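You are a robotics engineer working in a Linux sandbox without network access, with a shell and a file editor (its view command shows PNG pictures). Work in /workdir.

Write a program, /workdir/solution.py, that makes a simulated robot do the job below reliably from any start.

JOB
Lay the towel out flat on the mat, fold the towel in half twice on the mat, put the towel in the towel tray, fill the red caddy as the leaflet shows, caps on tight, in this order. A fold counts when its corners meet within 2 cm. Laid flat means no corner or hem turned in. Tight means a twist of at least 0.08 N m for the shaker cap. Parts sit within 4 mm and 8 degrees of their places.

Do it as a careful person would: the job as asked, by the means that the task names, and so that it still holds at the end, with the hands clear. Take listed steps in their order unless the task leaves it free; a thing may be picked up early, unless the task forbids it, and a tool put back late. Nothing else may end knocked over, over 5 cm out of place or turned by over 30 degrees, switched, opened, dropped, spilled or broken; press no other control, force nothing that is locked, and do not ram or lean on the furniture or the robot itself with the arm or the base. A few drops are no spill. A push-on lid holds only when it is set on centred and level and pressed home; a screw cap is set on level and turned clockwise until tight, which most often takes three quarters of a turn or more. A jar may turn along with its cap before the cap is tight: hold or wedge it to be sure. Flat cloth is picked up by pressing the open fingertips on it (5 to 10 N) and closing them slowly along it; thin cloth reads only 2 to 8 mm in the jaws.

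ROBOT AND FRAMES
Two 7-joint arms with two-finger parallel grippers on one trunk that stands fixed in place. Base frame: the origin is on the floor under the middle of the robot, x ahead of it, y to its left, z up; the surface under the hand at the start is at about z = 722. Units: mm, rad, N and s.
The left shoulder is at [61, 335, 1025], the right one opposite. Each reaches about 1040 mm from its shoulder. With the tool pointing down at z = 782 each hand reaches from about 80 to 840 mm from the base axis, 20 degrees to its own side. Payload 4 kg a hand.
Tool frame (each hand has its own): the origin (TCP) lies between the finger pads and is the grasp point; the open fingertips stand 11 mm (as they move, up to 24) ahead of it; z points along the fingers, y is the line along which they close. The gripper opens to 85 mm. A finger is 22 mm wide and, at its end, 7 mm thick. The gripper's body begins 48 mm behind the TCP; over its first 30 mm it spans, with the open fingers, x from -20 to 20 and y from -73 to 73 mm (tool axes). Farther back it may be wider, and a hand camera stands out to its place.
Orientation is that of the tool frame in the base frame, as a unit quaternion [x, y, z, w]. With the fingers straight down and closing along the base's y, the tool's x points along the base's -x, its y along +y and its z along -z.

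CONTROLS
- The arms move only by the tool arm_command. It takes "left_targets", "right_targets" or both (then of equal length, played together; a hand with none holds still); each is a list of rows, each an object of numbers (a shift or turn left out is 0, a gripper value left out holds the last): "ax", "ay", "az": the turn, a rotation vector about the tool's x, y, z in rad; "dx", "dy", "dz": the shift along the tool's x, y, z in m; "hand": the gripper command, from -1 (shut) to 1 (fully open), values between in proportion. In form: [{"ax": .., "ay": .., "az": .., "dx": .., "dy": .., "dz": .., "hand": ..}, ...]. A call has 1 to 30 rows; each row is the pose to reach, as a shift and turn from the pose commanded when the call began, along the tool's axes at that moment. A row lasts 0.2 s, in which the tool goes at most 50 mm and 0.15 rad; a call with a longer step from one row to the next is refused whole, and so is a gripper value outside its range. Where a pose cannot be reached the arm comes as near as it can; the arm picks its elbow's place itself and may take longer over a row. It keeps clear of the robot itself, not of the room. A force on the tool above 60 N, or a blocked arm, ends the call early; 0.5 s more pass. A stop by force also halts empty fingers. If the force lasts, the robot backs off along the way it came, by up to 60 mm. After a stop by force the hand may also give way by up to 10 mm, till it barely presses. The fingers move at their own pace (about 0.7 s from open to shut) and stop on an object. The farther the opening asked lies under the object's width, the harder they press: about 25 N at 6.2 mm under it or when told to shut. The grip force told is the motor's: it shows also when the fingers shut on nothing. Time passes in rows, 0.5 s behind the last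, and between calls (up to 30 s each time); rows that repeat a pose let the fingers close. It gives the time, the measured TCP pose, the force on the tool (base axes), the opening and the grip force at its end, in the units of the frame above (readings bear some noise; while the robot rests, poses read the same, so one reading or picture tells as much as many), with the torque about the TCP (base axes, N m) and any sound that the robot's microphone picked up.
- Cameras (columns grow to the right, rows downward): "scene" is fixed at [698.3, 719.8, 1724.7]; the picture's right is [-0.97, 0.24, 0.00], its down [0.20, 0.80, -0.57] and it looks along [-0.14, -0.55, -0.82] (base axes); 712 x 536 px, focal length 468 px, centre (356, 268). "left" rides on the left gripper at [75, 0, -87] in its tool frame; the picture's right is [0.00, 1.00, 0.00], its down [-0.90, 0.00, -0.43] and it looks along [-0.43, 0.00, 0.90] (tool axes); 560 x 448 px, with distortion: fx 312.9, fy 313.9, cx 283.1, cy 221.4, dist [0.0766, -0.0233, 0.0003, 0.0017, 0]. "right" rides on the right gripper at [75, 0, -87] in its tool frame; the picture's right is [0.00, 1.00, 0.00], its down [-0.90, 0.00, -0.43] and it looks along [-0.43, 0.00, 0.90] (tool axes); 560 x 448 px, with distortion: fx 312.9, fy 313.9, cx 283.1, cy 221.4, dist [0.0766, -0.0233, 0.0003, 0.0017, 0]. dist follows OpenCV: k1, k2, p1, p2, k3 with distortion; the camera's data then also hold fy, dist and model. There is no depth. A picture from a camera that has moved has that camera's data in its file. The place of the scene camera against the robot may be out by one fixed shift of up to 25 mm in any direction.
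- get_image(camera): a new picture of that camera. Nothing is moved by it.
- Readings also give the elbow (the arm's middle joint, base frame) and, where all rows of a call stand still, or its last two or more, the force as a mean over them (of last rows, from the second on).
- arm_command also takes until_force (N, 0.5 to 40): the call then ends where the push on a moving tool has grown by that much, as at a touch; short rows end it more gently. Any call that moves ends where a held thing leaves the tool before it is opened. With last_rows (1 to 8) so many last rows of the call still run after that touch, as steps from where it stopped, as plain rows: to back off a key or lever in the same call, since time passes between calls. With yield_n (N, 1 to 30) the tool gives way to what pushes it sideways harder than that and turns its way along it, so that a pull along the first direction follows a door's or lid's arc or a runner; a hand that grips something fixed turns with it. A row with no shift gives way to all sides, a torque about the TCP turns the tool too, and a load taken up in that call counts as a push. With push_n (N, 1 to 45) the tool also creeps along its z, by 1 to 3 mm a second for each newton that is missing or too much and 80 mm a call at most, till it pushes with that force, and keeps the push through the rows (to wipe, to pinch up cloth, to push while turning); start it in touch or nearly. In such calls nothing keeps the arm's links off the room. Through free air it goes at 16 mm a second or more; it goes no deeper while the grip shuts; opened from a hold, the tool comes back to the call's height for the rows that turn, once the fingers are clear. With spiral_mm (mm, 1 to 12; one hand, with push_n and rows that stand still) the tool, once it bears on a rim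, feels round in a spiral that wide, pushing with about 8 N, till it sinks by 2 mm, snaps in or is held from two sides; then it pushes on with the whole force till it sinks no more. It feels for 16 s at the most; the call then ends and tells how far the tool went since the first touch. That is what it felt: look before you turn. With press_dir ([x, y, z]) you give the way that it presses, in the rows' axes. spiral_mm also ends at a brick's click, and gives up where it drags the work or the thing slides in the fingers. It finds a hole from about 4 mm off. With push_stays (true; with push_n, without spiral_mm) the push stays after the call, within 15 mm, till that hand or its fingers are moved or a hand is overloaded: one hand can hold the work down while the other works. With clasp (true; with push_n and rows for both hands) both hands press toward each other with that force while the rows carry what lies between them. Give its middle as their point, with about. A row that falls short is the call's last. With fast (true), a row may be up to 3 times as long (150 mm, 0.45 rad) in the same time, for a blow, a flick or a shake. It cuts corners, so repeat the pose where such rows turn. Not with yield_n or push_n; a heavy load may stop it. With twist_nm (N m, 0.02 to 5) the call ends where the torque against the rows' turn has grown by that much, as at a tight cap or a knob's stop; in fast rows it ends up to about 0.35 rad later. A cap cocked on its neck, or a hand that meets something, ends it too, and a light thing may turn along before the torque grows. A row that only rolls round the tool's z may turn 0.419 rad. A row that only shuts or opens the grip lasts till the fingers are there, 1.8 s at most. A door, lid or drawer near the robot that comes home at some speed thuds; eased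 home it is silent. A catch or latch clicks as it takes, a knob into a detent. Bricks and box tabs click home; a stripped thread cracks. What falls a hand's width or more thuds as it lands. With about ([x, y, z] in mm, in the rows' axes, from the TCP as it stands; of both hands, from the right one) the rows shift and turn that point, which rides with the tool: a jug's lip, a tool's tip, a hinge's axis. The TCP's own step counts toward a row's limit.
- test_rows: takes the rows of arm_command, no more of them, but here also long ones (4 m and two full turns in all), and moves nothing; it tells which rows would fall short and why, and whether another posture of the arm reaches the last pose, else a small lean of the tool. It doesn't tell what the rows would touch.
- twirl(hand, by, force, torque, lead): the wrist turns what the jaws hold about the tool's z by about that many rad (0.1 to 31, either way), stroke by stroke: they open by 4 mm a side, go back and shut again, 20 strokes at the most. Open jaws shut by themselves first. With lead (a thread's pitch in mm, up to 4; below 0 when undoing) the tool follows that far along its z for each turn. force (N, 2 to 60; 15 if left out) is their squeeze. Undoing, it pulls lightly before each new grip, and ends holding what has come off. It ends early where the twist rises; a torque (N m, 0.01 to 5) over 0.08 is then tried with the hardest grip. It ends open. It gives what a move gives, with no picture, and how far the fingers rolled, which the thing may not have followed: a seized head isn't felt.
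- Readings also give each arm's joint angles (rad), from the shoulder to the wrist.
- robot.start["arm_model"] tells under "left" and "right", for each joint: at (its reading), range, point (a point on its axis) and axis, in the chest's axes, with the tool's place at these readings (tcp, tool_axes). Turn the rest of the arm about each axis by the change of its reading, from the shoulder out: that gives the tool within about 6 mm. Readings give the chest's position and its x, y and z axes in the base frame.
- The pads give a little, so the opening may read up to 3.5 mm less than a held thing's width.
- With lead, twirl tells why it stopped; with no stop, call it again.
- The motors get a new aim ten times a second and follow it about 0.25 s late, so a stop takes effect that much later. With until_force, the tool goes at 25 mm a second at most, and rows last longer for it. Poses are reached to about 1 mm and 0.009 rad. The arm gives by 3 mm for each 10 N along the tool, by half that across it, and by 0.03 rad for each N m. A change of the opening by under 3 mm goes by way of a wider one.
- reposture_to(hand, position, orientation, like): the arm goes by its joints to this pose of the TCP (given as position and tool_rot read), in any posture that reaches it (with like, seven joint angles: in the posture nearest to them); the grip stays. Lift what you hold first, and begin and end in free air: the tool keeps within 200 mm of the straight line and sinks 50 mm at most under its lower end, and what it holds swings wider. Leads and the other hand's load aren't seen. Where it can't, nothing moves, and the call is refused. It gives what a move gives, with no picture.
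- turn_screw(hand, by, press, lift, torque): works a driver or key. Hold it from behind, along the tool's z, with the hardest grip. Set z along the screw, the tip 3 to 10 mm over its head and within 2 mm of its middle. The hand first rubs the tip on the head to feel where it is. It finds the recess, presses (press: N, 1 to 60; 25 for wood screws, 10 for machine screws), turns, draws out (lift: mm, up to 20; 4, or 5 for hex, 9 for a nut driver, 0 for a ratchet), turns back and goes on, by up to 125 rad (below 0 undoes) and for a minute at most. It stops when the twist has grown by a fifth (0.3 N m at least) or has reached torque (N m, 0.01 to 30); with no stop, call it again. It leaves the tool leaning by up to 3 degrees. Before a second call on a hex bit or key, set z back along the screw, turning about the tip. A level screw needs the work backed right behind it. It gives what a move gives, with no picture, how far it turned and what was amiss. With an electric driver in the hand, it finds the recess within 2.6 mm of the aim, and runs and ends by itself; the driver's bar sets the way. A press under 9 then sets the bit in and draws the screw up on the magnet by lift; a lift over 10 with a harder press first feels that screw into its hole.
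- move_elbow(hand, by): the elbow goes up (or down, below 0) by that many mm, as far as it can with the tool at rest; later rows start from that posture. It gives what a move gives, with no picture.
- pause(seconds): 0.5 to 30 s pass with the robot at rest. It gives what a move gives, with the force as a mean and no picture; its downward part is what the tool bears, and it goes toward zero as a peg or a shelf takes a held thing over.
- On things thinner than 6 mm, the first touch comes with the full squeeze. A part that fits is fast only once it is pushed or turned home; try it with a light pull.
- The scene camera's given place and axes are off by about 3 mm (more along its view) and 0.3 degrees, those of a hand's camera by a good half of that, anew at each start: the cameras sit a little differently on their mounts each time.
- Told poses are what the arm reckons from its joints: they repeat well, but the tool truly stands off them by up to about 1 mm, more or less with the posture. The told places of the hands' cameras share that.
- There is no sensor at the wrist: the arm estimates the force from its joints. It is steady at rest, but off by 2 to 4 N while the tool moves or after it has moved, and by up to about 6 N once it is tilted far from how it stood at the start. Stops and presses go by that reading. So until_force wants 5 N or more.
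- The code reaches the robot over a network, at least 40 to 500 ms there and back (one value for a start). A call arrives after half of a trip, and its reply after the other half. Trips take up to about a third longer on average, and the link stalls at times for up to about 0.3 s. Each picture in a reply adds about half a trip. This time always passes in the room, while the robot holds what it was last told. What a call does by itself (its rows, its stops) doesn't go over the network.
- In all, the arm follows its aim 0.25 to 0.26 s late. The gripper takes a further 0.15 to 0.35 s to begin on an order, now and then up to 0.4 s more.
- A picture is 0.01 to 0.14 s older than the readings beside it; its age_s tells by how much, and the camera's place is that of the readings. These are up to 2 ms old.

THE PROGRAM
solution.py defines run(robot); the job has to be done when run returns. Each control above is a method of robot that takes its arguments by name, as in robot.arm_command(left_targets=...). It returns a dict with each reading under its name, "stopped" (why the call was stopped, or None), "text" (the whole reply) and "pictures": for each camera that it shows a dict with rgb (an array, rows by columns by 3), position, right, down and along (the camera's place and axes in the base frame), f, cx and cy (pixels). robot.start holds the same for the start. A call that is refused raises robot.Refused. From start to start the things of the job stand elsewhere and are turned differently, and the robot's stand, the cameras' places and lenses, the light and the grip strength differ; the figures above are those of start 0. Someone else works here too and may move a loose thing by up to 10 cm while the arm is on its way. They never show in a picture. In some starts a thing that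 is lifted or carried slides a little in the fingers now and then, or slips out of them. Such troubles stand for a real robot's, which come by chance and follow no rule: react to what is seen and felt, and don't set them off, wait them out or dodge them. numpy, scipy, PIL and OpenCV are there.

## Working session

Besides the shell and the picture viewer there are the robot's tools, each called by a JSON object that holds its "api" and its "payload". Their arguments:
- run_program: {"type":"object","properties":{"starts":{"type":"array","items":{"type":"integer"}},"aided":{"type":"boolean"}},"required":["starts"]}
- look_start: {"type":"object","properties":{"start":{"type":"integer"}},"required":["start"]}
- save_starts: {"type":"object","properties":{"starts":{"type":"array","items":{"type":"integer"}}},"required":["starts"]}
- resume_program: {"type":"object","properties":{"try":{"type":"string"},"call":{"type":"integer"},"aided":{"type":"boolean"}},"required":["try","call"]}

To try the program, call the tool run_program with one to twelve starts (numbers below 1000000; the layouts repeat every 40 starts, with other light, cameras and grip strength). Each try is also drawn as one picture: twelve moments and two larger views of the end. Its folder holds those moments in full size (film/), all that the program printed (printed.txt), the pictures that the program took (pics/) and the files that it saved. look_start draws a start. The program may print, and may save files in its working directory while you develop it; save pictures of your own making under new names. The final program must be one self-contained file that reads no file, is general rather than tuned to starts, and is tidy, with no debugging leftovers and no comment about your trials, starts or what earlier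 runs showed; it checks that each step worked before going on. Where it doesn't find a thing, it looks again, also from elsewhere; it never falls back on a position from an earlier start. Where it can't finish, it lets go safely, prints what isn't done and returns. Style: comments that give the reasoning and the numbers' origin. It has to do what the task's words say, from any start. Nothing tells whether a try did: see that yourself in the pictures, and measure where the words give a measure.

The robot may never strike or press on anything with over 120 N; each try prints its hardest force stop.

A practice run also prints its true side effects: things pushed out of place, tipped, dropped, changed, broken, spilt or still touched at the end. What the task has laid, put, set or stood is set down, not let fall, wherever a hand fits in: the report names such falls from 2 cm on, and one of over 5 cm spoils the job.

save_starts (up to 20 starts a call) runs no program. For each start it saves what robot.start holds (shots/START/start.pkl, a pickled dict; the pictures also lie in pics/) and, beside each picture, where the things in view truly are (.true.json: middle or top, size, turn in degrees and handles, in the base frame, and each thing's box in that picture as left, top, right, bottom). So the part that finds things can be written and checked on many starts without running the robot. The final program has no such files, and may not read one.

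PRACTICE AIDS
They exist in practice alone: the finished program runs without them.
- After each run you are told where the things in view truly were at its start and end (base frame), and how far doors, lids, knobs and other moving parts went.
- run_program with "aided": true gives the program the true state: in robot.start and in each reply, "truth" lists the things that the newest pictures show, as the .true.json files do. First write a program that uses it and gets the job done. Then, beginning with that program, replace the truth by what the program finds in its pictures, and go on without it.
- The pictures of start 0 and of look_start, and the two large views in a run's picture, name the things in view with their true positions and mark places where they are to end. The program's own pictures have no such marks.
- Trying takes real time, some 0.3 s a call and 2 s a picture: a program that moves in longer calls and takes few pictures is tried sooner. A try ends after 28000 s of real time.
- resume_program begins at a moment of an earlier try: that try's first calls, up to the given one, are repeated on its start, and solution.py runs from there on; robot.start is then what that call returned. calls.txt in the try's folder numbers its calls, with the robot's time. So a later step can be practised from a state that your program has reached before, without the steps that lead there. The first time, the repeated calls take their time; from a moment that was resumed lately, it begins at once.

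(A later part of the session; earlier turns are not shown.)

```bash
cd /workdir && cat src/d_towel.py dev/e10.py dev/dbg.py
```

```text
class Outline:
    """The towel's border on the mat as one picture shows it, with a point every 2 mm."""

    def __init__(self, view, near=None, z=MAT_Z + 2.0):
        lines = [view.on_plane(c, z)[:, :2] for c in contours_of(yellowness(view.rgb), 300.0)]
        lines = [line for line in lines if abs(area_of(line)) > 6000.0
                 and (near is None or np.linalg.norm(line - near, axis=1).min() < 300.0)]
        if not lines:
            raise Failed("the towel isn't in view")
        self.points = resampled(lines[0], 2.0)
        self.cut = view.hidden(view.project(np.c_[self.points, np.full(len(self.points), z)]))
        self.area = area_of(self.points)
        self.middle = self.points.mean(0)

    def tips(self):
        return [i for i in tips_of(self.points, 12, 2.25) if not self.cut[i]]

    def stretch(self, index, first, last):
        """The points from `first` to `last` mm along the border from point `index`; below 0 goes backward."""
        steps = np.arange(first, last, 2.0 * np.sign(last)) / 2.0
        return self.points[(index + steps.astype(int)) % len(self.points)]

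    def quad(self):
        """The corners, anticlockwise, at which the lines along the four sides cross."""
        marks, count = self.corners(), len(self.points)
        lines = []
        for a, b in zip(marks, np.roll(marks, -1)):
            steps = np.arange(a + 6, a + max((b - a) % count - 6, 12)) % count
            lines.append(fit_line(self.points[steps]))
        return np.array([crossing(lines[k - 1], lines[k]) for k in range(4)])

    def corners(self):
        """Indices of the points farthest out toward the corners of the smallest enclosing rectangle,
        anticlockwise."""
        along = heading(np.radians(cv2.minAreaRect(self.points.astype(np.float32))[2]))
        ways = [heading(angle_of(along) + np.pi / 4 + k * np.pi / 2) for k in range(4)]
        return [int(np.argmax(self.points @ way)) for way in ways]


def inward(hand, lean):
    """Fingers swung toward the other arm and a little ahead, the camera outside and below."""
    way = -SIDE[hand] * 1.3
    return tool(way + np.pi, heading(way) * lean)


class Towel:
    """Spreads, folds and carries the towel with both hands."""

    def __init__(self, arms, mat):
        self.arms, self.mat = arms, mat
        # Parts may stand on the mat's left, so the towel's lane runs along the mat's right edge.
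        self.lane = mat[1] - MAT_SIZE[1] / 2 + TOWEL[1] / 2 + 20.0
        self.near = mat[0] - MAT_SIZE[0] / 2 + 25.0
        self.hub = vec(590.0, self.lane)

    def park(self, hand):
        return vec(430.0, self.lane + SIDE[hand] * 330.0, 1080.0), tool(0.0)

    def survey(self, centre, distance=560.0):
        """The whole outline from above, by the right hand's camera."""
        arms = self.arms
        for _ in range(3):
            arms.travel({"right": arms.look_pose("right", at(centre, MAT_Z), distance, 0.0, 175.0),
                         "left": self.park("left")}, {h: FULL_OPEN for h in HANDS})
            outline = Outline(arms.look("right"), centre)
            if not outline.cut.any():
                break
            centre, distance = outline.middle, min(distance + 60.0, 660.0)
        return outline

    def pinch_tool(self, hand, xy, axis, side, splay=0.0):
        """An orientation that closes along the level `axis` with the camera toward `side`. It leans
        about that axis as far as the reach demands, so both fingertips still meet the mat."""
        kin, ahead = self.arms.kin[hand], left_of(axis)
        yaw = angle_of(ahead * np.sign(ahead @ side + 1e-9))
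        ahead = ahead * np.sign(ahead @ (xy - kin.shoulder[:2]) + 1e-9)
        for lean in np.arange(0.0, 0.9, 0.05):
            rot = tool(yaw, ahead * lean - heading(yaw) * splay)
            if all(kin.reaches(at(xy, MAT_Z + 24.0) - rot[:, 2] * back, rot) for back in (0.0, 70.0)):
                return rot
        raise Failed("the towel lies out of the %s hand's reach" % hand)

    def pinch(self, grasps, opening=PINCH_OPENING):
        """Presses open fingertips on the cloth and shuts them slowly. grasps: per hand the middle
        between the fingertips, the orientation, and how the hand shifts per mm that a finger closes.
        Returns the hands that have cloth."""
        arms = self.arms
        # A leaning fingertip, 22 mm wide, touches with its lower edge.
        tips = {h: (at(xy, MAT_Z + 2.0 + 11.0 * norm(rot[:2, 2])), rot) for h, (xy, rot, _) in grasps.items()}
        arms.move_both({h: (p - r[:, 2] * 85.0, r) for h, (p, r) in tips.items()}, {h: opening for h in grasps})
        arms.move_both({h: (p - r[:, 2] * FINGERTIP, r) for h, (p, r) in tips.items()}, step=30.0)
        widths = np.r_[opening, opening, np.linspace(opening, 0.0, 6), 0.0, 0.0]
        arms.play({h: [(arms.pos(h) + at(shift, 0.0) * (opening - w) / 2, rot) for w in widths]
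                   for h, (_, rot, shift) in grasps.items()}, {h: widths for h in grasps}, push_n=7.0)
        return [h for h in grasps if self.holds(h)]

    def holds(self, hand):
        return self.arms.width(hand) > 0.7      # a single layer reads 1.5 mm, empty jaws 0

    def unpinch(self, shifts, opening=PINCH_OPENING):
        """The pinch backward: pressing on, the fingers spread the gathered cloth again."""
        arms = self.arms
        widths = np.r_[0.0, 0.0, 0.0, np.linspace(0.0, opening + 4.0, 6), opening + 4.0, opening + 4.0]
        arms.play({h: [(arms.pos(h) + at(shift, 0.0) * w / 2, arms.pose(h)[1]) for w in widths]
                   for h, shift in shifts.items()}, {h: widths for h in shifts}, push_n=5.0)

    def rise(self, hands, by):
        """Up, and back toward the shoulder where an outstretched arm has no room to go straight up."""
        arms, goals = self.arms, {}
        for hand in hands:
            pos, rot = arms.pose(hand)
            back = at(unit((arms.kin[hand].shoulder - pos)[:2]), 0.0)
            ends = [pos + UP * by + back * d for d in (0.0, 15.0, 30.0, 60.0, 90.0)]
            goals[hand] = (next((p for p in ends if arms.kin[hand].reaches(p, rot)), ends[-1]), rot)
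        arms.move_both(goals)

    def leaning(self, hand, pos, yaw, least=0.0):
        """The pose at `pos` with the least lean ahead that the arm reaches."""
        for lean in np.arange(least, 1.4, 0.05):
            if self.arms.kin[hand].reaches(pos, tool(yaw, (lean, 0.0))):
                break
        return pos, tool(yaw, (lean, 0.0))

    def sweep(self, stations, step=35.0):
        """Both hands through stations (each a pose per hand) without a halt, in step."""
        arms, paths = self.arms, {h: [] for h in stations[0]}
        for station in stations:
            starts = {h: path[-1] if path else arms.pose(h) for h, path in paths.items()}
            rows = max(len(arms.line(h, *station[h], step, starts[h])) for h in paths)
            for h in paths:
                paths[h] += arms.line(h, *station[h], step, starts[h], rows)
        return arms.play(paths)

    # From a heap to a towel held by two opposite corners.

    def lift_heap(self, outline):
        """The left hand takes the heap near its rim, since a towel hung by its rim has one clearly
        lowest corner."""
        arms, kin = self.arms, self.arms.kin["left"]
        inner = np.array([p + left_of(unit(q - p)) * 22.0 for p, q in
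                          zip(outline.points, np.roll(outline.points, -4, 0))])
        polygon = outline.points.astype(np.float32)
        inner = inner[[cv2.pointPolygonTest(polygon, tuple(map(float, p)), True) > 19.0 for p in inner]]
        xy = min(inner, key=lambda p: norm(p - kin.shoulder[:2]) + 0.7 * abs(p[1] - outline.middle[1]))
        out = unit(xy - kin.shoulder[:2])
        rot = self.pinch_tool("left", xy, left_of(out), out)
        arms.travel({"left": (at(xy, MAT_Z + 40.0) - rot[:, 2] * 130.0, rot)}, {"left": 60.0})
        if not self.pinch({"left": (xy, rot, vec(0.0, 0.0))}, 60.0):
            return False
        middle = (xy + outline.middle) / 2
        self.sweep([{"left": self.leaning("left", at(p, z), angle_of(out))} for p, z in
                    ((xy, 850.0), (middle, 1000.0), ((middle + self.hub) / 2, 1200.0))])
        arms.travel({"left": (at(self.hub, HANG_Z), inward("left", 1.2))})
        return self.holds("left")

    def lowest_point(self, views):
        """The towel's point that is lowest as seen from the line between the cameras: all pictures
        show that same point, so its place is sharp."""
        origin = views[0].origin
        level = at(unit(self.hub - origin[:2]), 0.0)
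        elevation = lambda p: (p[:, 2] - origin[2]) / ((p - origin) @ level)
        points = carve(views, grid(at(self.hub - 150.0, HANG_Z - 540.0), at(self.hub + 150.0, HANG_Z - 100.0), 4.0))
        if len(points) < 200:
            return None
        # Specks that hang free of the towel aren't part of it.
        cells = np.round((points - points.min(0)) / 4.0).astype(int)
        solid = np.zeros(cells.max(0) + 1, bool)
        solid[tuple(cells.T)] = True
        labels = ndimage.label(ndimage.binary_dilation(solid), np.ones((3, 3, 3)))[0][tuple(cells.T)]
        points = points[labels == np.argmax(np.bincount(labels))]
        rough = points[np.argmin(elevation(points))]
        points = carve(views, grid(rough - 21.0, rough + 21.0, 1.5))
        points = points[elevation(points) < elevation(points).min() + 0.008]
        return np.median(points, axis=0)

    def lowest_corner(self, taker, guess):
        """Three pictures from side by side, with the camera a little under the corner."""
        arms, rot = self.arms, inward(taker, 1.5)
        camera_z = guess - 12.0
        for _ in range(3):
            views = []
            for side in (0.0, -70.0, 70.0):
                pos = at(self.hub, camera_z + 69.0) - rot[:, 2] * 190.0 + rot[:, 1] * side
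                arms.travel({taker: (pos, rot)}, {taker: FULL_OPEN})
                views.append(arms.look(taker))
            tip = self.lowest_point(views)
            if tip is None:
                return None
            if -30.0 < tip[2] - camera_z < 45.0:
                break
            camera_z = max(tip[2] - (20.0 if tip[2] > camera_z else 40.0), 900.0)
        return tip

    def take_lowest_corner(self, taker, guess):
        arms = self.arms
        for attempt in range(3):
            tip = self.lowest_corner(taker, guess)
            if tip is None:
                return False
            guess = tip[2]
            rot = inward(taker, 1.5)
            goal = tip + UP * (14.0 + 4.0 * attempt) + rot[:, 2] * 3.0
            arms.play({taker: arms.route(taker, [(goal - rot[:, 2] * 100.0, rot), (goal, rot)], 30.0)})
            arms.grip(taker, 0.0)
            if self.holds(taker):
                return True
            arms.move(taker, goal - rot[:, 2] * 100.0, grip=FULL_OPEN)
        return False

    def find_diagonal(self, holder):
        """Hand over hand to the lowest corner, till the hands hold opposite corners. Those are 500 mm
        apart and the long edge is only 400, so the taut length tells. Returns it, or None."""
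        arms, guess = self.arms, HANG_Z - 335.0

        def level(width):
            return {h: (at(self.hub + vec(-40.0, SIDE[h] * width / 2), 1220.0), inward(h, 0.8)) for h in HANDS}
        for _ in range(6):
            taker = OTHER[holder]
            if not self.take_lowest_corner(taker, guess) or not self.holds(holder):
                return None
            apart = norm(arms.pos("left") - arms.pos("right"))
            # Level first, so that an end which is let go doesn't fall over the other hand.
            arms.move_both(level(max(apart - 15.0, 160.0)))
            if apart > 365.0:
                width = self.tauten(level, 520.0)
                if all(self.holds(h) for h in HANDS) and width > 440.0:
                    return width
            if not self.holds(taker):
                taker, holder = holder, taker
            arms.move_both(level(max(0.6 * apart, 160.0)))
            arms.grip(holder, 60.0)
            arms.travel({holder: (at(self.hub + vec(-60.0, SIDE[holder] * 280.0), 1120.0), inward(holder, 1.2)),
                         taker: (at(self.hub, HANG_Z), inward(taker, 1.2))})
            holder, guess = taker, HANG_Z - 418.0
            if not self.holds(holder):
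                return None
        return None

    def tauten(self, poses, most):
        """Moves the hands apart till the cloth pulls; poses(width) gives their poses. Returns a
        width just short of that."""
        self.arms.move_both(poses(most), step=7.0, until_force=6.0)
        return norm(self.arms.pos("left") - self.arms.pos("right")) - 7.0

    def change_to_edge(self, width):
        """Held by its diagonal, the towel hangs as two triangles. Their tips are drawn out on the
        mat, and the right hand changes to the one that shares a short edge with the left hand's corner."""
        arms = self.arms
        y, x = self.lane - 45.0, max(self.mat[0] - 150.0, 410.0)

        def held(x, z, width):
            return {h: (vec(x, y + SIDE[h] * width / 2, z), inward(h, 0.6)) for h in HANDS}
        self.sweep([held(x + 200.0, 1000.0, width)], 45.0)
        self.sweep([held(x + 165.0, 945.0, width), held(x, 850.0, width)], 30.0)
        if not all(self.holds(h) for h in HANDS):
            return False
        arms.move("right", vec(x - 30.0, self.lane - 135.0, 765.0), inward("right", 0.3))
        arms.grip("right", 50.0)
        self.rise(["right"], 130.0)
        # In a 295 x 395 mm towel that corner lies 177 mm along the diagonal and 236 mm off it.
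        expected = vec(x + 160.0, y + width / 2 - 160.0)
        arms.travel({"right": arms.look_pose("right", at(expected, MAT_Z), 300.0, 0.5)}, {"right": FULL_OPEN})
        outline = Outline(arms.look("right"), expected)
        tips = [i for i in outline.tips() if norm(outline.points[i] - expected) < 110.0]
        if not tips:
            return False
        index = max(tips, key=lambda i: outline.points[i] @ vec(0.85, 0.5))
        along = fit_line(outline.stretch(index, 10.0, 70.0))[1]
        grasp = self.corner_grasp("right", outline.points[index], along, left_of(along), -left_of(along))
        if not self.pinch({"right": grasp}):
            return False
        arms.move("right", (arms.pos("right") + arms.pos("left")) / 2 + vec(40.0, -70.0, 60.0))
        return True

    def corner_grasp(self, hand, tip, along, inside, side):
        """A pinch beside a corner that closes along the edge. The inner finger stays put while the
        outer one gathers the corner, so the edge between the hands isn't strained."""
        xy = tip + along * (PINCH_OPENING / 2 + 9.0) + inside * 13.0
        return xy, self.pinch_tool(hand, xy, along, side), along

    # Laying it flat.

    def draw_flat(self, way, yaws, width):
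        """Hangs the towel by the held short edge and draws it over the mat, away from the robot
        (way 1) or toward it (-1): the held edge leads, and the drag straightens the rest."""
        arms = self.arms

        def held(x, z, width, least=0.0):
            return {h: self.leaning(h, vec(x, self.lane + SIDE[h] * width / 2, z), yaws[h], least) for h in HANDS}
        hang = MAT_Z + FINGERTIP + TOWEL[0]
        end = self.near + (TOWEL[0] - 13.0 if way > 0 else 13.0)
        if way > 0:
            end = max(end, 730.0)       # the start of the drag must keep clear of the trunk
        middle = float(np.clip(end - way * 400.0, 380.0, 620.0))
        self.sweep([held(middle, 1000.0, width - 12.0, 0.3), held(middle, hang + 35.0, width - 12.0, 0.3)], 45.0)
        width = self.tauten(lambda w: held(middle, hang + 35.0, w, 0.3), 310.0)
        if not all(self.holds(h) for h in HANDS):
            return False
        self.sweep([held(end - way * 470.0, hang + 5.0, width, 0.3)], 30.0)
        self.sweep([held(end - way * 400.0, 1040.0, width, 0.3), held(end - way * 90.0, 790.0, width, 0.15),
                    held(end - way * 12.0, 756.0, width), held(end, MAT_Z + FINGERTIP + 3.0, width)], 30.0)
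        flat = [h for h in HANDS if yaws[h] == 0.0]
        self.unpinch({h: vec(0.0, SIDE[h]) for h in flat})
        if len(flat) < 2:
            arms.grip("left", 50.0)
        self.rise(HANDS, 110.0)
        return True

    def take_edge(self, ends):
        """Pinches both corners of a short edge, given as (right end, left end, inward normal)."""
        right, left, inside = ends
        along = unit(left - right)
        ahead = vec(1.0, 0.0)
        grasps = {"right": self.corner_grasp("right", right, along, inside, ahead),
                  "left": self.corner_grasp("left", left, -along, inside, ahead)}
        self.arms.travel({h: (at(xy, 900.0), rot) for h, (xy, rot, _) in grasps.items()},
                         {h: PINCH_OPENING for h in HANDS})
        if len(self.pinch(grasps)) < 2:
            return False
        self.rise(HANDS, 120.0)
        return True

    # Folding.

    def edge_middle(self, view, a, b):
        """The middle of the edge from a to b (anticlockwise), measured anew, and the edge's length."""
        outline = Outline(view, (a + b) / 2)
        points = outline.points[~outline.cut]
        along = unit(b - a)
        s, t = (points - a) @ along, (points - a) @ left_of(along)
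        edge = points[(np.abs(t) < 20.0) & (s > 20.0) & (s < norm(b - a) - 20.0)]
        origin, way = fit_line(edge)
        along = way * np.sign(way @ along)
        s, t = (points - origin) @ along, (points - origin) @ left_of(along)
        band = (t > 6.0) & (t < 45.0)
        ends = [np.median(s[band & (np.abs(s - (p - origin) @ along) < 25.0)]) for p in (a, b)]
        middle = np.mean(ends)
        return origin + along * middle + left_of(along) * np.median(t[(np.abs(s - middle) < 35.0) & (np.abs(t) < 20.0)]), ends[1] - ends[0]

    def lift_middle(self, edges, opening=PINCH_OPENING):
        """Each hand pinches the middle of its edge (two corners, anticlockwise), which raises the fold
        line as a ridge. Lifted, the two halves hang side by side and their corners meet by themselves."""
        arms = self.arms
        outward = {h: -left_of(unit(b - a)) for h, (a, b) in edges.items()}
        arms.travel({h: arms.look_pose(h, at((a + b) / 2, MAT_Z), max(0.75 * norm(b - a), 250.0), angle_of(outward[h]), 130.0)
                     for h, (a, b) in edges.items()}, {h: FULL_OPEN for h in HANDS})
        middles = {h: self.edge_middle(arms.look(h), *edges[h])[0] for h in HANDS}
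        line = unit(middles["left"] - middles["right"])
        grasps = {}
        for h in HANDS:
            xy = middles[h] - SIDE[h] * line * 14.0
            grasps[h] = (xy, self.pinch_tool(h, xy, left_of(line), SIDE[h] * line,
                                             0.25 if norm(middles["left"] - middles["right"]) < 230.0 else 0.0), vec(0.0, 0.0))
        return len(self.pinch(grasps, opening)) == 2

    def lay_down(self, hands, end, way, hang, lean, floor=MAT_Z, drag=45.0):
        """Lifts what the hands hold till it hangs `hang` mm long, and lays it down traveling along `way`
        so that the held edge comes to lie at `end`."""
        arms = self.arms
        start = {h: arms.pose(h) for h in hands}
        centre = np.mean([(p + r[:, 2] * FINGERTIP)[:2] for p, r in start.values()], axis=0)
        offsets = {h: (p + r[:, 2] * FINGERTIP)[:2] - centre for h, (p, r) in start.items()}
        spin = self.spin

        def station(xy, z, share, tilt):
            poses = {}
            for h, (_, rot) in start.items():
                yaw, own = yaw_and_lean(rot)
                about = turn(UP * spin * share)[:2, :2]
                tip = at(xy + about @ (offsets[h] + unit(offsets[h]) * 1.5), z)
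                outward = unit((tip - arms.kin[h].shoulder)[:2])
                splay = -unit(about @ offsets[h]) * (0.25 if norm(offsets[h]) < 100.0 else 0.0)
                for more in sorted(np.arange(-0.7, 1.0, 0.05), key=abs):
                    rot = tool(yaw + spin * share, splay - way * tilt + outward * more)
                    if arms.kin[h].reaches(tip - rot[:, 2] * FINGERTIP, rot):
                        break
                poses[h] = (tip - rot[:, 2] * FINGERTIP, rot)
            return poses
        top = max(floor, MAT_Z) + hang + 10.0
        self.sweep([station(centre, top + 10.0, 0.0, 0.0)], 30.0)
        self.hook('hanging')
        first = end - way * (hang + drag)
        self.sweep([station((centre + first) / 2, top + 30.0, 0.5, 0.0), station(first, top + 15.0, 1.0, 0.0)], 35.0)
        self.sweep([station(first + way * 10.0, top - 10.0, 1.0, 0.0), station(first + way * 50.0, top - 55.0, 1.0, 0.0),
                    station(end - way * 70.0, floor + 45.0, 1.0, 0.7 * lean), station(end - way * 15.0, floor + 16.0, 1.0, lean)], 25.0)
        self.hook('laid')
trace(Towel,'lift_heap','lowest_corner','find_diagonal','tauten','change_to_edge','draw_flat','take_edge','edge_middle','lift_middle')
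def hook(self,what):
    log('@',what)
    for h in (HANDS if what=='laid' else ['right']): self.arms.picture(h)
Towel.hook=hook
def own(): return np.array(TRUTH['towel']['own_corners'])
def pairs(name):
    C=own(); d=[round(norm(C[i,:2]-C[j,:2])) for i in range(4) for j in range(i)]
    log('R',name,sorted(d),'open',TRUTH['towel']['lies_open'],'top',TRUTH['towel']['top_z'],R0(C-C[0]*[1,1,0]))
def flatness(o):
    Q=o.quad(); gaps=[np.linalg.norm(o.points-q,axis=1).min() for q in Q]; sides=np.linalg.norm(Q-np.roll(Q,1,0),axis=1)
    log('R flat',R0(gaps),R0(sides),round(o.area/120000,3),TRUTH['towel']['lies_open'],TRUTH['towel']['top_z'])
    return max(gaps)<10 and sorted(sides)[0]>283 and sorted(sides)[2]>385
def side_of(Q,way):
    k=max(range(4),key=lambda k:-left_of(unit(Q[(k+1)%4]-Q[k]))@way); return Q[k],Q[(k+1)%4]
def edge_of(o,way):
    C=o.points[o.corners()]
    i=np.argsort(-way*C[:,0])[:2]; r,l=C[i][np.argsort(C[i,1])]
    return r,l,left_of(unit(l-r))*way
def release(T,hands,w=30):
    A=T.arms; A.grip(hands,w); A.move_both({h:(A.pos(h)-A.pose(h)[1][:,2]*35+UP*35,A.pose(h)[1]) for h in hands}); T.rise(hands,70)
def spin_to(T,angle): T.spin=wrap(angle-angle_of(T.arms.pos('left')-T.arms.pos('right')))
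def flatten(robot):
    A=Arms(robot); views=[]
    for x in (420,720):
        A.travel({'left':A.look_pose('left',vec(x,330,MAT_Z),540,0.0),'right':A.look_pose('right',vec(x,-170,MAT_Z),540,0.0)})
        views+=[A.look(h) for h in HANDS]
    mat=find_mat(views)
    T=Towel(A,mat)
    o=Outline(views[2],z=735.0)
    A.travel({'left':A.look_pose('left',at(o.middle,735),420),'right':T.park('right')})
    o=Outline(A.look('left'),z=735.0)
    if not T.lift_heap(o): return
    w=T.find_diagonal('left')
    if not w or not T.change_to_edge(w): return
    if not T.draw_flat(1,{'left':1.4,'right':0.0},190): return
    way=-1
    for k in range(3):
        o=T.survey(vec(max(T.near+197,545),T.lane))
        if flatness(o) or k==2: return T,o
        if not T.take_edge(edge_of(o,way)): return
        if not T.draw_flat(way,{'left':0.0,'right':0.0},norm(A.pos('left')-A.pos('right'))): return
        way=-way
X,Y=vec(1,0),vec(0,1)
def run(robot):
    r=flatten(robot)
    if not r: return
    T,o=r; A=T.arms; Q=o.quad()
    variant=int(robot.start['pictures']['scene']['position'][0])%2; log('R variant',variant)
    if variant==0:
        if not T.lift_middle({'left':side_of(Q,Y),'right':side_of(Q,-Y)}): return
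        spin_to(T,np.pi/2); T.lay_down(HANDS,vec(520,T.lane),-X,200,0.6); release(T,HANDS)
        Q=T.survey(vec(620,T.lane),450).quad(); pairs('fold1')
        if not T.lift_middle({'left':side_of(Q,-X),'right':side_of(Q,X)},60): return
        spin_to(T,np.pi/2); T.lay_down(HANDS,vec(520,T.lane),-X,150,0.6); release(T,HANDS)
        Q=T.survey(vec(600,T.lane),400).quad(); pairs('fold2')
        a,b=side_of(Q,Y); out=Y; T.spin=np.pi/2; side=-Y
    else:
        if not T.lift_middle({'left':side_of(Q,-X),'right':side_of(Q,X)}): return
        spin_to(T,np.pi); T.lay_down(HANDS,vec(T.near+210,T.lane+60),Y,150,0.0); release(T,HANDS)
        Q=T.survey(vec(T.near+210,T.lane)).quad(); pairs('fold1')
        if not T.lift_middle({'left':side_of(Q,Y),'right':side_of(Q,-Y)},60): return
        spin_to(T,np.pi/2); T.lay_down(HANDS,vec(520,T.lane),-X,200,0.6); release(T,HANDS)
        Q=T.survey(vec(620,T.lane),400).quad(); pairs('fold2')
        a,b=side_of(Q,-X); side=X
    u=unit(b-a); xy=(a+b)/2+left_of(u)*16
    rot=T.pinch_tool('right',xy,u,side); T.spin=wrap(-yaw_and_lean(rot)[0])
    A.travel({'right':(at(xy,900),rot)})
    if not T.pinch({'right':(xy,rot,vec(0,0))},75): return
    tray=T.mat+vec(-90,-395)
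    T.lay_down(['right'],tray-X*100,-X,205,0.0,floor=726,drag=20)
    A.move('right',A.pos('right')-UP*6); T.unpinch({'right':vec(0,0)},75); T.rise(['right'],100)
    T.survey(tray,400); pairs('tray')


import time as _time
_play=Arms.play
_T0=_time.time()
_LOG=open('log.txt','w')
TRUTH={}
def log(*a):
    print(*a,file=_LOG,flush=True)
def R0(v): return np.round(np.asarray(v,float)).astype(int).tolist()
def R1(v): return np.round(np.asarray(v,float),1).tolist()
_N=[0]
def _dplay(self,paths,grips=None,**o):
    ok=_play(self,paths,grips,**o)
    s=' '.join('%s %s>%s w%.1f F%s'%(h[0],R0(p[-1][0]),R0(self.last[h+'_position']),self.width(h),R0(self.last[h+'_contact_force'])) for h,p in paths.items())
    ex=[l for l in self.last['text'].split('\n') if ':' not in l[:30] or 'sound' in l or 'heard' in l or 'stopped' in l]
    ex=[l.replace('approached as far as the arm can','')[:200] for l in ex if 'joints allow' not in l]
    log('  [%.0f|%.0f] n%d'%(self.last['time'],_time.time()-_T0,max(len(p) for p in paths.values())),s.replace(', ',','),o or '',ex or '')
    return ok
Arms.play=_dplay
def _dpic(self,camera):
    r=self.robot.get_image(camera=camera)
    for t in r.get('truth') or []: TRUTH[t['name']]=t
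    t=truth_of(r,'towel'); _N[0]+=1
    log('  pic',_N[0],camera,*(['T',str(R0(t['own_corners'])).replace(', ',','),t['lies_open'],t['top_z']] if t and _TOWEL[0] else []))
    return r['pictures'][camera]
_TOWEL=[True]
Arms.picture=_dpic
_rep=Arms.reposture
def _drep(self,hand,pos,rot):
    q=self.last[hand+'_joint angles']; ok=_rep(self,hand,pos,rot); log('  reposture',hand,R0(pos),q,'>',self.last[hand+'_joint angles'],ok); return ok
Arms.reposture=_drep
def truth_of(rep,name):
    for t in rep.get('truth') or []:
        if t['name']==name: return t
def _short(r):
    if isinstance(r,np.ndarray): return R1(r) if r.size<13 else 'array%s'%(r.shape,)
    if isinstance(r,float): return round(r,2)
    if isinstance(r,(list,tuple)): return [_short(x) for x in r][:8]
    if isinstance(r,dict): return {k:_short(v) for k,v in r.items()}
    if isinstance(r,(bool,int,str,np.bool_,type(None))): return r
    return getattr(r,'name',type(r).__name__)
def trace(cls,*names):
    for n in names:
        def mk(f,n):
            def g(self,*a,**k):
                log('>',n,*[_short(x) for x in a if not callable(x)])
                r=f(self,*a,**k); log('<',n,_short(r)); return r
            return g
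        setattr(cls,n,mk(getattr(cls,n),n))
```

```bash
cd /workdir && cat src/e_shapes.py src/f_caddy.py
```

```text
# Colours by hue in degrees. The parts' paints lie 20 degrees or more apart in every light.
OTHER_COLOUR, WHITE, RED, ORANGE, YELLOW, GREEN, TEAL, BLUE, PURPLE = range(9)
HUES = {RED: (-20, 11), ORANGE: (11, 34), YELLOW: (34, 66), GREEN: (95, 163),
        TEAL: (163, 198), BLUE: (198, 236), PURPLE: (245, 310)}


def colours_of(rgb):
    """The colour of each pixel. White is told from the grey table, and the bag roll's blue from the
    paler mat, by their own levels in this picture."""
    hue, saturation, value = cv2.split(cv2.cvtColor(cv2.GaussianBlur(rgb, (0, 0), 0.7) / 255.0, cv2.COLOR_RGB2HSV))
    hue = (hue + 30.0) % 360.0 - 30.0
    colours = np.full(hue.shape, OTHER_COLOUR, np.uint8)
    for colour, (low, high) in HUES.items():
        colours[(hue >= low) & (hue < high) & (saturation > 0.3) & (value > 0.13)] = colour
    blue = colours == BLUE
    mat = np.median(saturation[blue]) if blue.sum() > 12000 else 0.36
    colours[blue & (saturation < mat + 0.06)] = OTHER_COLOUR
    grey = saturation < 0.25
    if grey.any():
        colours[grey & (value > np.clip(1.45 * np.percentile(value[grey], 35), 0.4, 0.6))] = WHITE
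    return colours


def edge_points(view, image, pixels, normals, reach, signed):
    """Moves each pixel along its normal to the strongest step of the image within `reach` pixels.
    Returns the new pixels and the steps' heights. With `signed`, only steps down count."""
    along = np.arange(-reach - 1.0, reach + 1.1, 0.5)
    spread = np.c_[-normals[:, 1], normals[:, 0]][:, None, None] * vec(-1.5, 0.0, 1.5)[:, None]
    probes = (pixels[:, None, None] + normals[:, None, None] * along[:, None, None] + spread).astype(np.float32)
    probes = probes.reshape(len(pixels), -1, 2)
    values = cv2.remap(image, probes[..., 0], probes[..., 1], cv2.INTER_CUBIC)
    values = values.reshape(len(pixels), len(along), 3, -1).mean(2)
    steps, along = values[:, :-4] - values[:, 4:], along[2:-2]
    steps = steps[..., 0] if signed else np.linalg.norm(steps, axis=2)
    best = np.clip(np.argmax(steps * np.exp(-0.5 * (along / reach) ** 2), 1), 1, len(along) - 2)
    before, peak, after = (steps[np.arange(len(pixels)), best + k] for k in (-1, 0, 1))
    offsets = along[best] + 0.25 * np.clip((before - after) / np.minimum(before - 2 * peak + after, -1e-3), -2.0, 2.0)
    return pixels + normals * offsets[:, None], np.where(view.hidden(pixels), 0.0, peak)


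class Part:
    """A thing's shape: a profile of (height, radius, colour up to the next entry), swept round a
    circle or, for a box, round a rectangle. Its own frame lies at its middle with z up."""

    def __init__(self, name, profile, box=None):
        self.name, self.box = name, box
        self.height = max(z for z, _, _ in profile)
        self.radius = max(r for _, r, _ in profile) * (norm(box) if box else 1.0)
        section = np.array([heading(a) for a in np.arange(24) * np.pi / 12])
        facing = section
        if box:
            section = section / np.abs(section).max(1, keepdims=True)
            facing, section = np.trunc(section * 1.001), section * box
        self.vertices = np.vstack([np.c_[section * r, np.full(24, z - self.height / 2)] for z, r, _ in profile if r])
        rows = []
        for (z0, r0, colour), (z1, r1, _) in zip(profile, profile[1:] + profile[:1]):
            length = np.hypot(z1 - z0, (r1 - r0) * (np.mean(box) if box else 1.0))
            if colour is None:
                continue
            count = int(np.ceil(length / 7.0))
            for k, t in enumerate((np.arange(count) + 0.5) / count):
                r, some = r0 + (r1 - r0) * t, slice(k % 2, None, 2)
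                normals = np.c_[facing[some] * (z1 - z0), np.full(12, r0 - r1)]
                rows.append(np.c_[section[some] * r, np.full(12, z0 + (z1 - z0) * t - self.height / 2),
                                  normals / np.linalg.norm(normals, axis=1, keepdims=True),
                                  np.full(12, r * length / count), np.full(12, colour)])
        rows = np.vstack(rows)
        self.points, self.normals, self.areas, self.colours = rows[:, :3], rows[:, 3:6], rows[:, 6], rows[:, 7].astype(int)
        self.paints = np.setdiff1d(self.colours, [OTHER_COLOUR])

    def rests(self, upright):
        """The orientations in which it may stand, or lie, on the table."""
        yaws = np.arange(24) * np.pi / 12
        if upright:
            return [turn(UP * yaw) for yaw in (yaws[:12] if self.box else yaws[:1])]
        sides = [vec(0.0, np.pi / 2, 0.0)] + ([vec(np.pi / 2, 0.0, 0.0)] if self.box else [])
        return [turn(UP * yaw) @ turn(side) for side in sides for yaw in (yaws[:12] if self.box else yaws)]

    def likeness(self, views, centres, rot):
        """For each centre, the share of the surface that has its colour in the pictures, less the
        share of a halo round it that has those colours too. 1 is a perfect match."""
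        total, count = np.zeros(len(centres)), np.zeros(len(centres))
        points, normals, vertices = self.points @ rot.T, self.normals @ rot.T, self.vertices @ rot.T
        # White walls are in shade and look like the table. A label tells more than white does, and
        # its hole is all that tells the tape from the towel.
        worth = self.areas * np.select([self.colours == WHITE, self.colours == OTHER_COLOUR], [normals[:, 2] > 0.35, 8.0], 2.0)
        round_about = np.array([heading(a) for a in np.arange(12) * np.pi / 6])
        for view in views:
            eye = view.origin - centres
            eye /= np.linalg.norm(eye, axis=1, keepdims=True)
            weights = np.maximum(eye @ normals.T, 0.0) * worth
            colours, seen = view.colours_at(centres[:, None] + points)
            match = np.sum(weights * seen * (colours == self.colours), 1) / (np.sum(weights * seen, 1) + 1e-9)
            across = np.cross(eye, view.axes[1])
            across /= np.linalg.norm(across, axis=1, keepdims=True)
            ways = round_about @ np.stack([across, np.cross(eye, across)], 1)
            halo, _ = view.colours_at(centres[:, None] + vertices[np.argmax(ways @ vertices.T, 2)] + ways * 4.5)
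            in_view = np.sum(weights * seen, 1) > 0.7 * np.sum(weights, 1)
            total += in_view * (match - 0.7 * np.isin(halo, self.paints).mean(1))
            count += in_view
        return total / np.maximum(count, min(len(views), 2) * 0.7 + 0.3)

    def search(self, views, places, floor, upright=True):
        """The likeliest pose over these places on the table: (likeness, centre, orientation)."""
        best, rests = (-1.0, None, None), self.rests(upright)
        for rot in rests:
            centres = np.c_[places, np.full(len(places), floor - (self.vertices @ rot[2]).min())]
            # Only where some picture shows its colour on a point that faces up is it worth the whole test.
            probes = self.points[np.argsort(-(self.normals + 0.01 * self.points) @ rot[2])[:24:5]] @ rot.T
            hits = sum(np.isin(view.colours_at(centres[:, None] + probes)[0], self.paints).sum(1) for view in views)
            order = np.argsort(-hits)[:1500]
            centres = centres[order[hits[order] >= 2]]
            if len(centres):
                scores = self.likeness(views, centres, rot)
                best = max(best, (scores.max(), centres[np.argmax(scores)], rot), key=lambda b: b[0])
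        if best[1] is not None:
            centres = best[1] + np.c_[grid((-4.0, -4.0), (4.1, 4.1), 1.0), np.zeros(81)]
            scores = self.likeness(views, centres, best[2])
            best = (scores.max(), centres[scores > scores.max() - 0.02].mean(0), best[2])
        return best

    def silhouette(self, view, centre, rot):
        """Points in the part's frame along its outline in this picture, and the outline's normals there."""
        pixels = view.project(centre + self.vertices @ rot.T)
        hull = cv2.convexHull(pixels.astype(np.float32), returnPoints=False)[:, 0]
        hull = np.r_[hull, hull[0]]
        steps = np.diff(pixels[hull], axis=0)
        along = np.r_[0.0, np.cumsum(np.linalg.norm(steps, axis=1))]
        marks = (np.arange(60) + 0.5) / 60 * along[-1]
        steps = steps[np.searchsorted(along, marks) - 1]
        return (np.stack([np.interp(marks, along, self.vertices[hull, i]) for i in range(3)], 1),
                np.c_[steps[:, 1], -steps[:, 0]] / np.linalg.norm(steps, axis=1, keepdims=True))

    def refine(self, views, centre, rot):
        """Fits the outline to the pictures' edges by a level shift and a turn. Returns the centre,
        the orientation and the share of the outline that has an edge within a pixel."""
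        def posed(x):
            return centre + at(x, 0.0), turn(UP * x[2] / 30.0) @ rot
        x = np.zeros(4)     # the last lets the outline swell, so that blur doesn't pull it to one side
        for reach in (6.0, 4.0, 2.5):
            pos, now = posed(x)
            marks = []
            for view in views:
                points, normals = self.silhouette(view, pos, now)
                found, steps = edge_points(view, view.rgb, view.project(pos + points @ now.T), normals, reach, False)
                marks.append((view, points, normals, found, np.clip(steps / 30.0 - 0.2, 0.0, 1.0)))

            def misfit(x):
                pos, now = posed(x)
                return np.concatenate([(np.sum((view.project(pos + points @ now.T) - found) * normals, 1) + x[3]) * weights
                                       for view, points, normals, found, weights in marks] + [x * (0.1, 0.1, 0.1, 1.0)])
            fit = least_squares(misfit, x, loss="cauchy", f_scale=0.3 * reach, max_nfev=15)
            x = fit.x
        weights = np.concatenate([mark[4] for mark in marks])
        return (*posed(x), float(np.mean((weights > 0.1) & (np.abs(fit.fun[:-4]) < 1.5 * weights))))


# Heights and radii in mm, measured in pictures from the side and from above.
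ABSORBER = Part("absorber bottle", [(0, 0, WHITE), (0, 22, WHITE), (20, 22, ORANGE), (47, 22, WHITE), (53, 22, WHITE),
                                    (63, 13.7, WHITE), (75, 13.7, WHITE), (75, 0, None)])
EYEWASH = Part("eyewash bottle", [(0, 0, WHITE), (0, 18, WHITE), (23, 18, GREEN), (47, 18, WHITE), (53, 18, WHITE),
                                  (64, 9, WHITE), (75, 9, WHITE), (75, 0, None)])
BAG_ROLL = Part("bag roll", [(0, 0, BLUE), (0, 15, BLUE), (24, 15, WHITE), (46, 15, BLUE), (69, 15, BLUE),
                             (70, 14, BLUE), (70, 0, None)])
TUBE = Part("test strip tube", [(0, 0, PURPLE), (0, 10, PURPLE), (50, 10, WHITE), (50, 11, WHITE),
                                (59, 11, WHITE), (60, 10, WHITE), (60, 0, None)])
TAPE = Part("hazard tape", [(0, 15, YELLOW), (0, 27, YELLOW), (18, 27, YELLOW), (18, 15, None),
                            (18, 9, OTHER_COLOUR), (18, 0, None)])
GLOVES = Part("glove pack", [(0, 0, TEAL), (0, 1, TEAL), (60, 1, TEAL), (60, 0, None)], box=(12.5, 22.5))
SHAKER_CAP = Part("shaker cap", [(0, 0, ORANGE), (0, 18.3, ORANGE), (13, 18.3, ORANGE), (15, 17, ORANGE), (15, 0, None)])
DUST_CAP = Part("dust cap", [(0, 0, GREEN), (0, 13.5, GREEN), (12, 13, GREEN), (20, 11, GREEN), (20, 0, None)])
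PARTS = (TAPE, ABSORBER, EYEWASH, BAG_ROLL, GLOVES, TUBE, SHAKER_CAP, DUST_CAP)


# The caddy in its own frame: x along it, y toward the back row, z up from its foot. Measured by
# fitting pictures from several sides; the pockets are about 1.5 mm wider than their parts.
CADDY_FLOOR, CADDY_TOP = 5.0, 25.0
PLACES = {TAPE: (-59.0, -28.3), ABSORBER: (-52.0, 28.0), EYEWASH: (12.0, 28.0), BAG_ROLL: (64.0, 28.0),
          GLOVES: (14.0, -28.2), TUBE: (66.0, -28.0)}
POCKET_RADII = {ABSORBER: 22.8, EYEWASH: 18.7, BAG_ROLL: 15.8, TUBE: 10.8}
BOTTLE_OF = {SHAKER_CAP: ABSORBER, DUST_CAP: EYEWASH}
BLOCKS = (((-90.0, 2.0), (90.0, 60.0), CADDY_TOP), ((42.0, -60.0), (90.0, 2.0), CADDY_TOP),
          ((-3.0, -56.0), (31.0, -2.0), 20.0), ((-90.0, -60.0), (42.0, 2.0), CADDY_FLOOR))


def caddy_edges(filled):
    """Points along the edges of the caddy's upper faces, and the level way out over each edge."""
    rows = []
    for a, b, z in (((90, 60), (-90, 60), CADDY_TOP), ((-90, 60), (-90, 2), CADDY_TOP), ((-90, 2), (-10, 2), CADDY_TOP),
                    ((42, 2), (42, -60), CADDY_TOP), ((42, -60), (90, -60), CADDY_TOP), ((90, -60), (90, 60), CADDY_TOP),
                    ((-90, -15), (-90, -60), CADDY_FLOOR), ((-90, -60), (-10, -60), CADDY_FLOOR)):
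        a, b = at(a, z), at(b, z)
        rows += [np.r_[p, np.cross(unit(b - a), UP)] for p in np.linspace(a, b, int(norm(b - a) / 4.0))[1:-1]]
    for part, radius in POCKET_RADII.items():
        if part not in filled:
            ways = [at(heading(a), 0.0) for a in np.arange(32) * np.pi / 16]
            rows += [np.r_[at(PLACES[part], CADDY_TOP) + way * radius, -way] for way in ways]
    return np.array(rows)[:, :3], np.array(rows)[:, 3:]


def fit_caddy(views, pose, filled=(), calibrate=False):
    """Fits the caddy's edges, at each of which the red gets weaker. With `calibrate` the camera's error
    is fitted too: it turns with the hand from picture to picture, while the caddy stays.
    Returns the pose, the share of the edges that were found, and that error."""
    points, outward = caddy_edges(filled)
    redness = [v.rgb[..., 0] - 0.5 * (v.rgb[..., 1] + v.rgb[..., 2]) for v in views]
    # Pixels of misfit per unit of each unknown: the caddy stands on the table, or at most 2 mm higher
    # on the mat, and a camera is a few mm off.
    doubt = np.r_[0.0, 0.0, 1.0, 0.5, 0.5, 0.0, np.full(3, 0.4), np.full(3, 0.8)] if calibrate else vec(0, 0, 3, 3, 3, 0)

    def posed(x):
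        return pose[0] + x[:3], turn(x[3:6] / 100.0) @ pose[1], [v.corrected(x[6:]) if calibrate else v for v in views]
    x = np.zeros(len(doubt))
    for reach in (9.0, 6.0, 4.0, 2.0, 2.0):
        pos, rot, now = posed(x)
        marks = []
        for view, image in zip(now, redness):
            edges = pos + points @ rot.T
            pixels = view.project(edges)
            along = view.project(edges + np.cross(UP, outward) @ rot.T) - pixels
            normals = np.c_[-along[:, 1], along[:, 0]] / (np.linalg.norm(along, axis=1, keepdims=True) + 1e-9)
            found, steps = edge_points(view, image, pixels, normals, reach, True)
            marks.append((found, normals, steps > 8.0, ~view.hidden(pixels)))

        def misfit(x):
            pos, rot, now = posed(x)
            return np.concatenate([np.sum((view.project(pos + points @ rot.T) - found) * normals, 1)[strong]
                                   for view, (found, normals, strong, _) in zip(now, marks)])
        # The pull of the doubts must not fade as that of outlying edges does.
        weights = 1.0 / np.sqrt(1.0 + (misfit(x) / (0.5 * reach)) ** 2)
        for _ in range(2):
            x = least_squares(lambda x: np.r_[misfit(x) * weights, x * (doubt + 0.01)], x, max_nfev=6).x
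            weights = 1.0 / np.sqrt(1.0 + (misfit(x) / (0.2 * reach)) ** 2)
    share = np.sum(np.abs(misfit(x)) < 1.0) / max(sum(mark[3].sum() for mark in marks), 0.6 * len(points))
    return posed(x)[:2], float(share), x[6:]


def find_caddy(views, filled=()):
    """The caddy's pose from the red patch in the pictures, or None. Of the two ways round that the
    patch allows, the one with more edges wins."""
    chart = Chart((100.0, -200.0), (1050.0, 850.0), 2.0)
    points = np.dstack([chart.xy, np.full(chart.xy.shape[:2], TABLE_Z + 18.0)])
    patches = []
    for view in views:
        colours, seen = view.colours_at(points)
        labels, count = ndimage.label(ndimage.binary_closing(colours == RED, iterations=2))
        if count:
            patch = labels == 1 + np.argmax(np.bincount(labels.ravel())[1:])
            if seen[ndimage.binary_dilation(patch, iterations=2)].all():
                middle, size, angle = cv2.minAreaRect(chart.xy[patch].astype(np.float32))
                patches.append((norm(np.sort(size) - (120.0, 180.0)), view, middle, np.radians(angle + 90.0 * (size[0] < size[1]))))
    if not patches:
        return None
    off, view, middle, yaw = min(patches, key=lambda patch: patch[0])
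    fits = [fit_caddy([view], (at(middle, TABLE_Z + 0.5), turn(UP * (yaw + flip))), filled) for flip in (0.0, np.pi)]
    pose, share, _ = max(fits, key=lambda fit: fit[1])
    return pose if off < 35.0 and share > 0.4 else None
```

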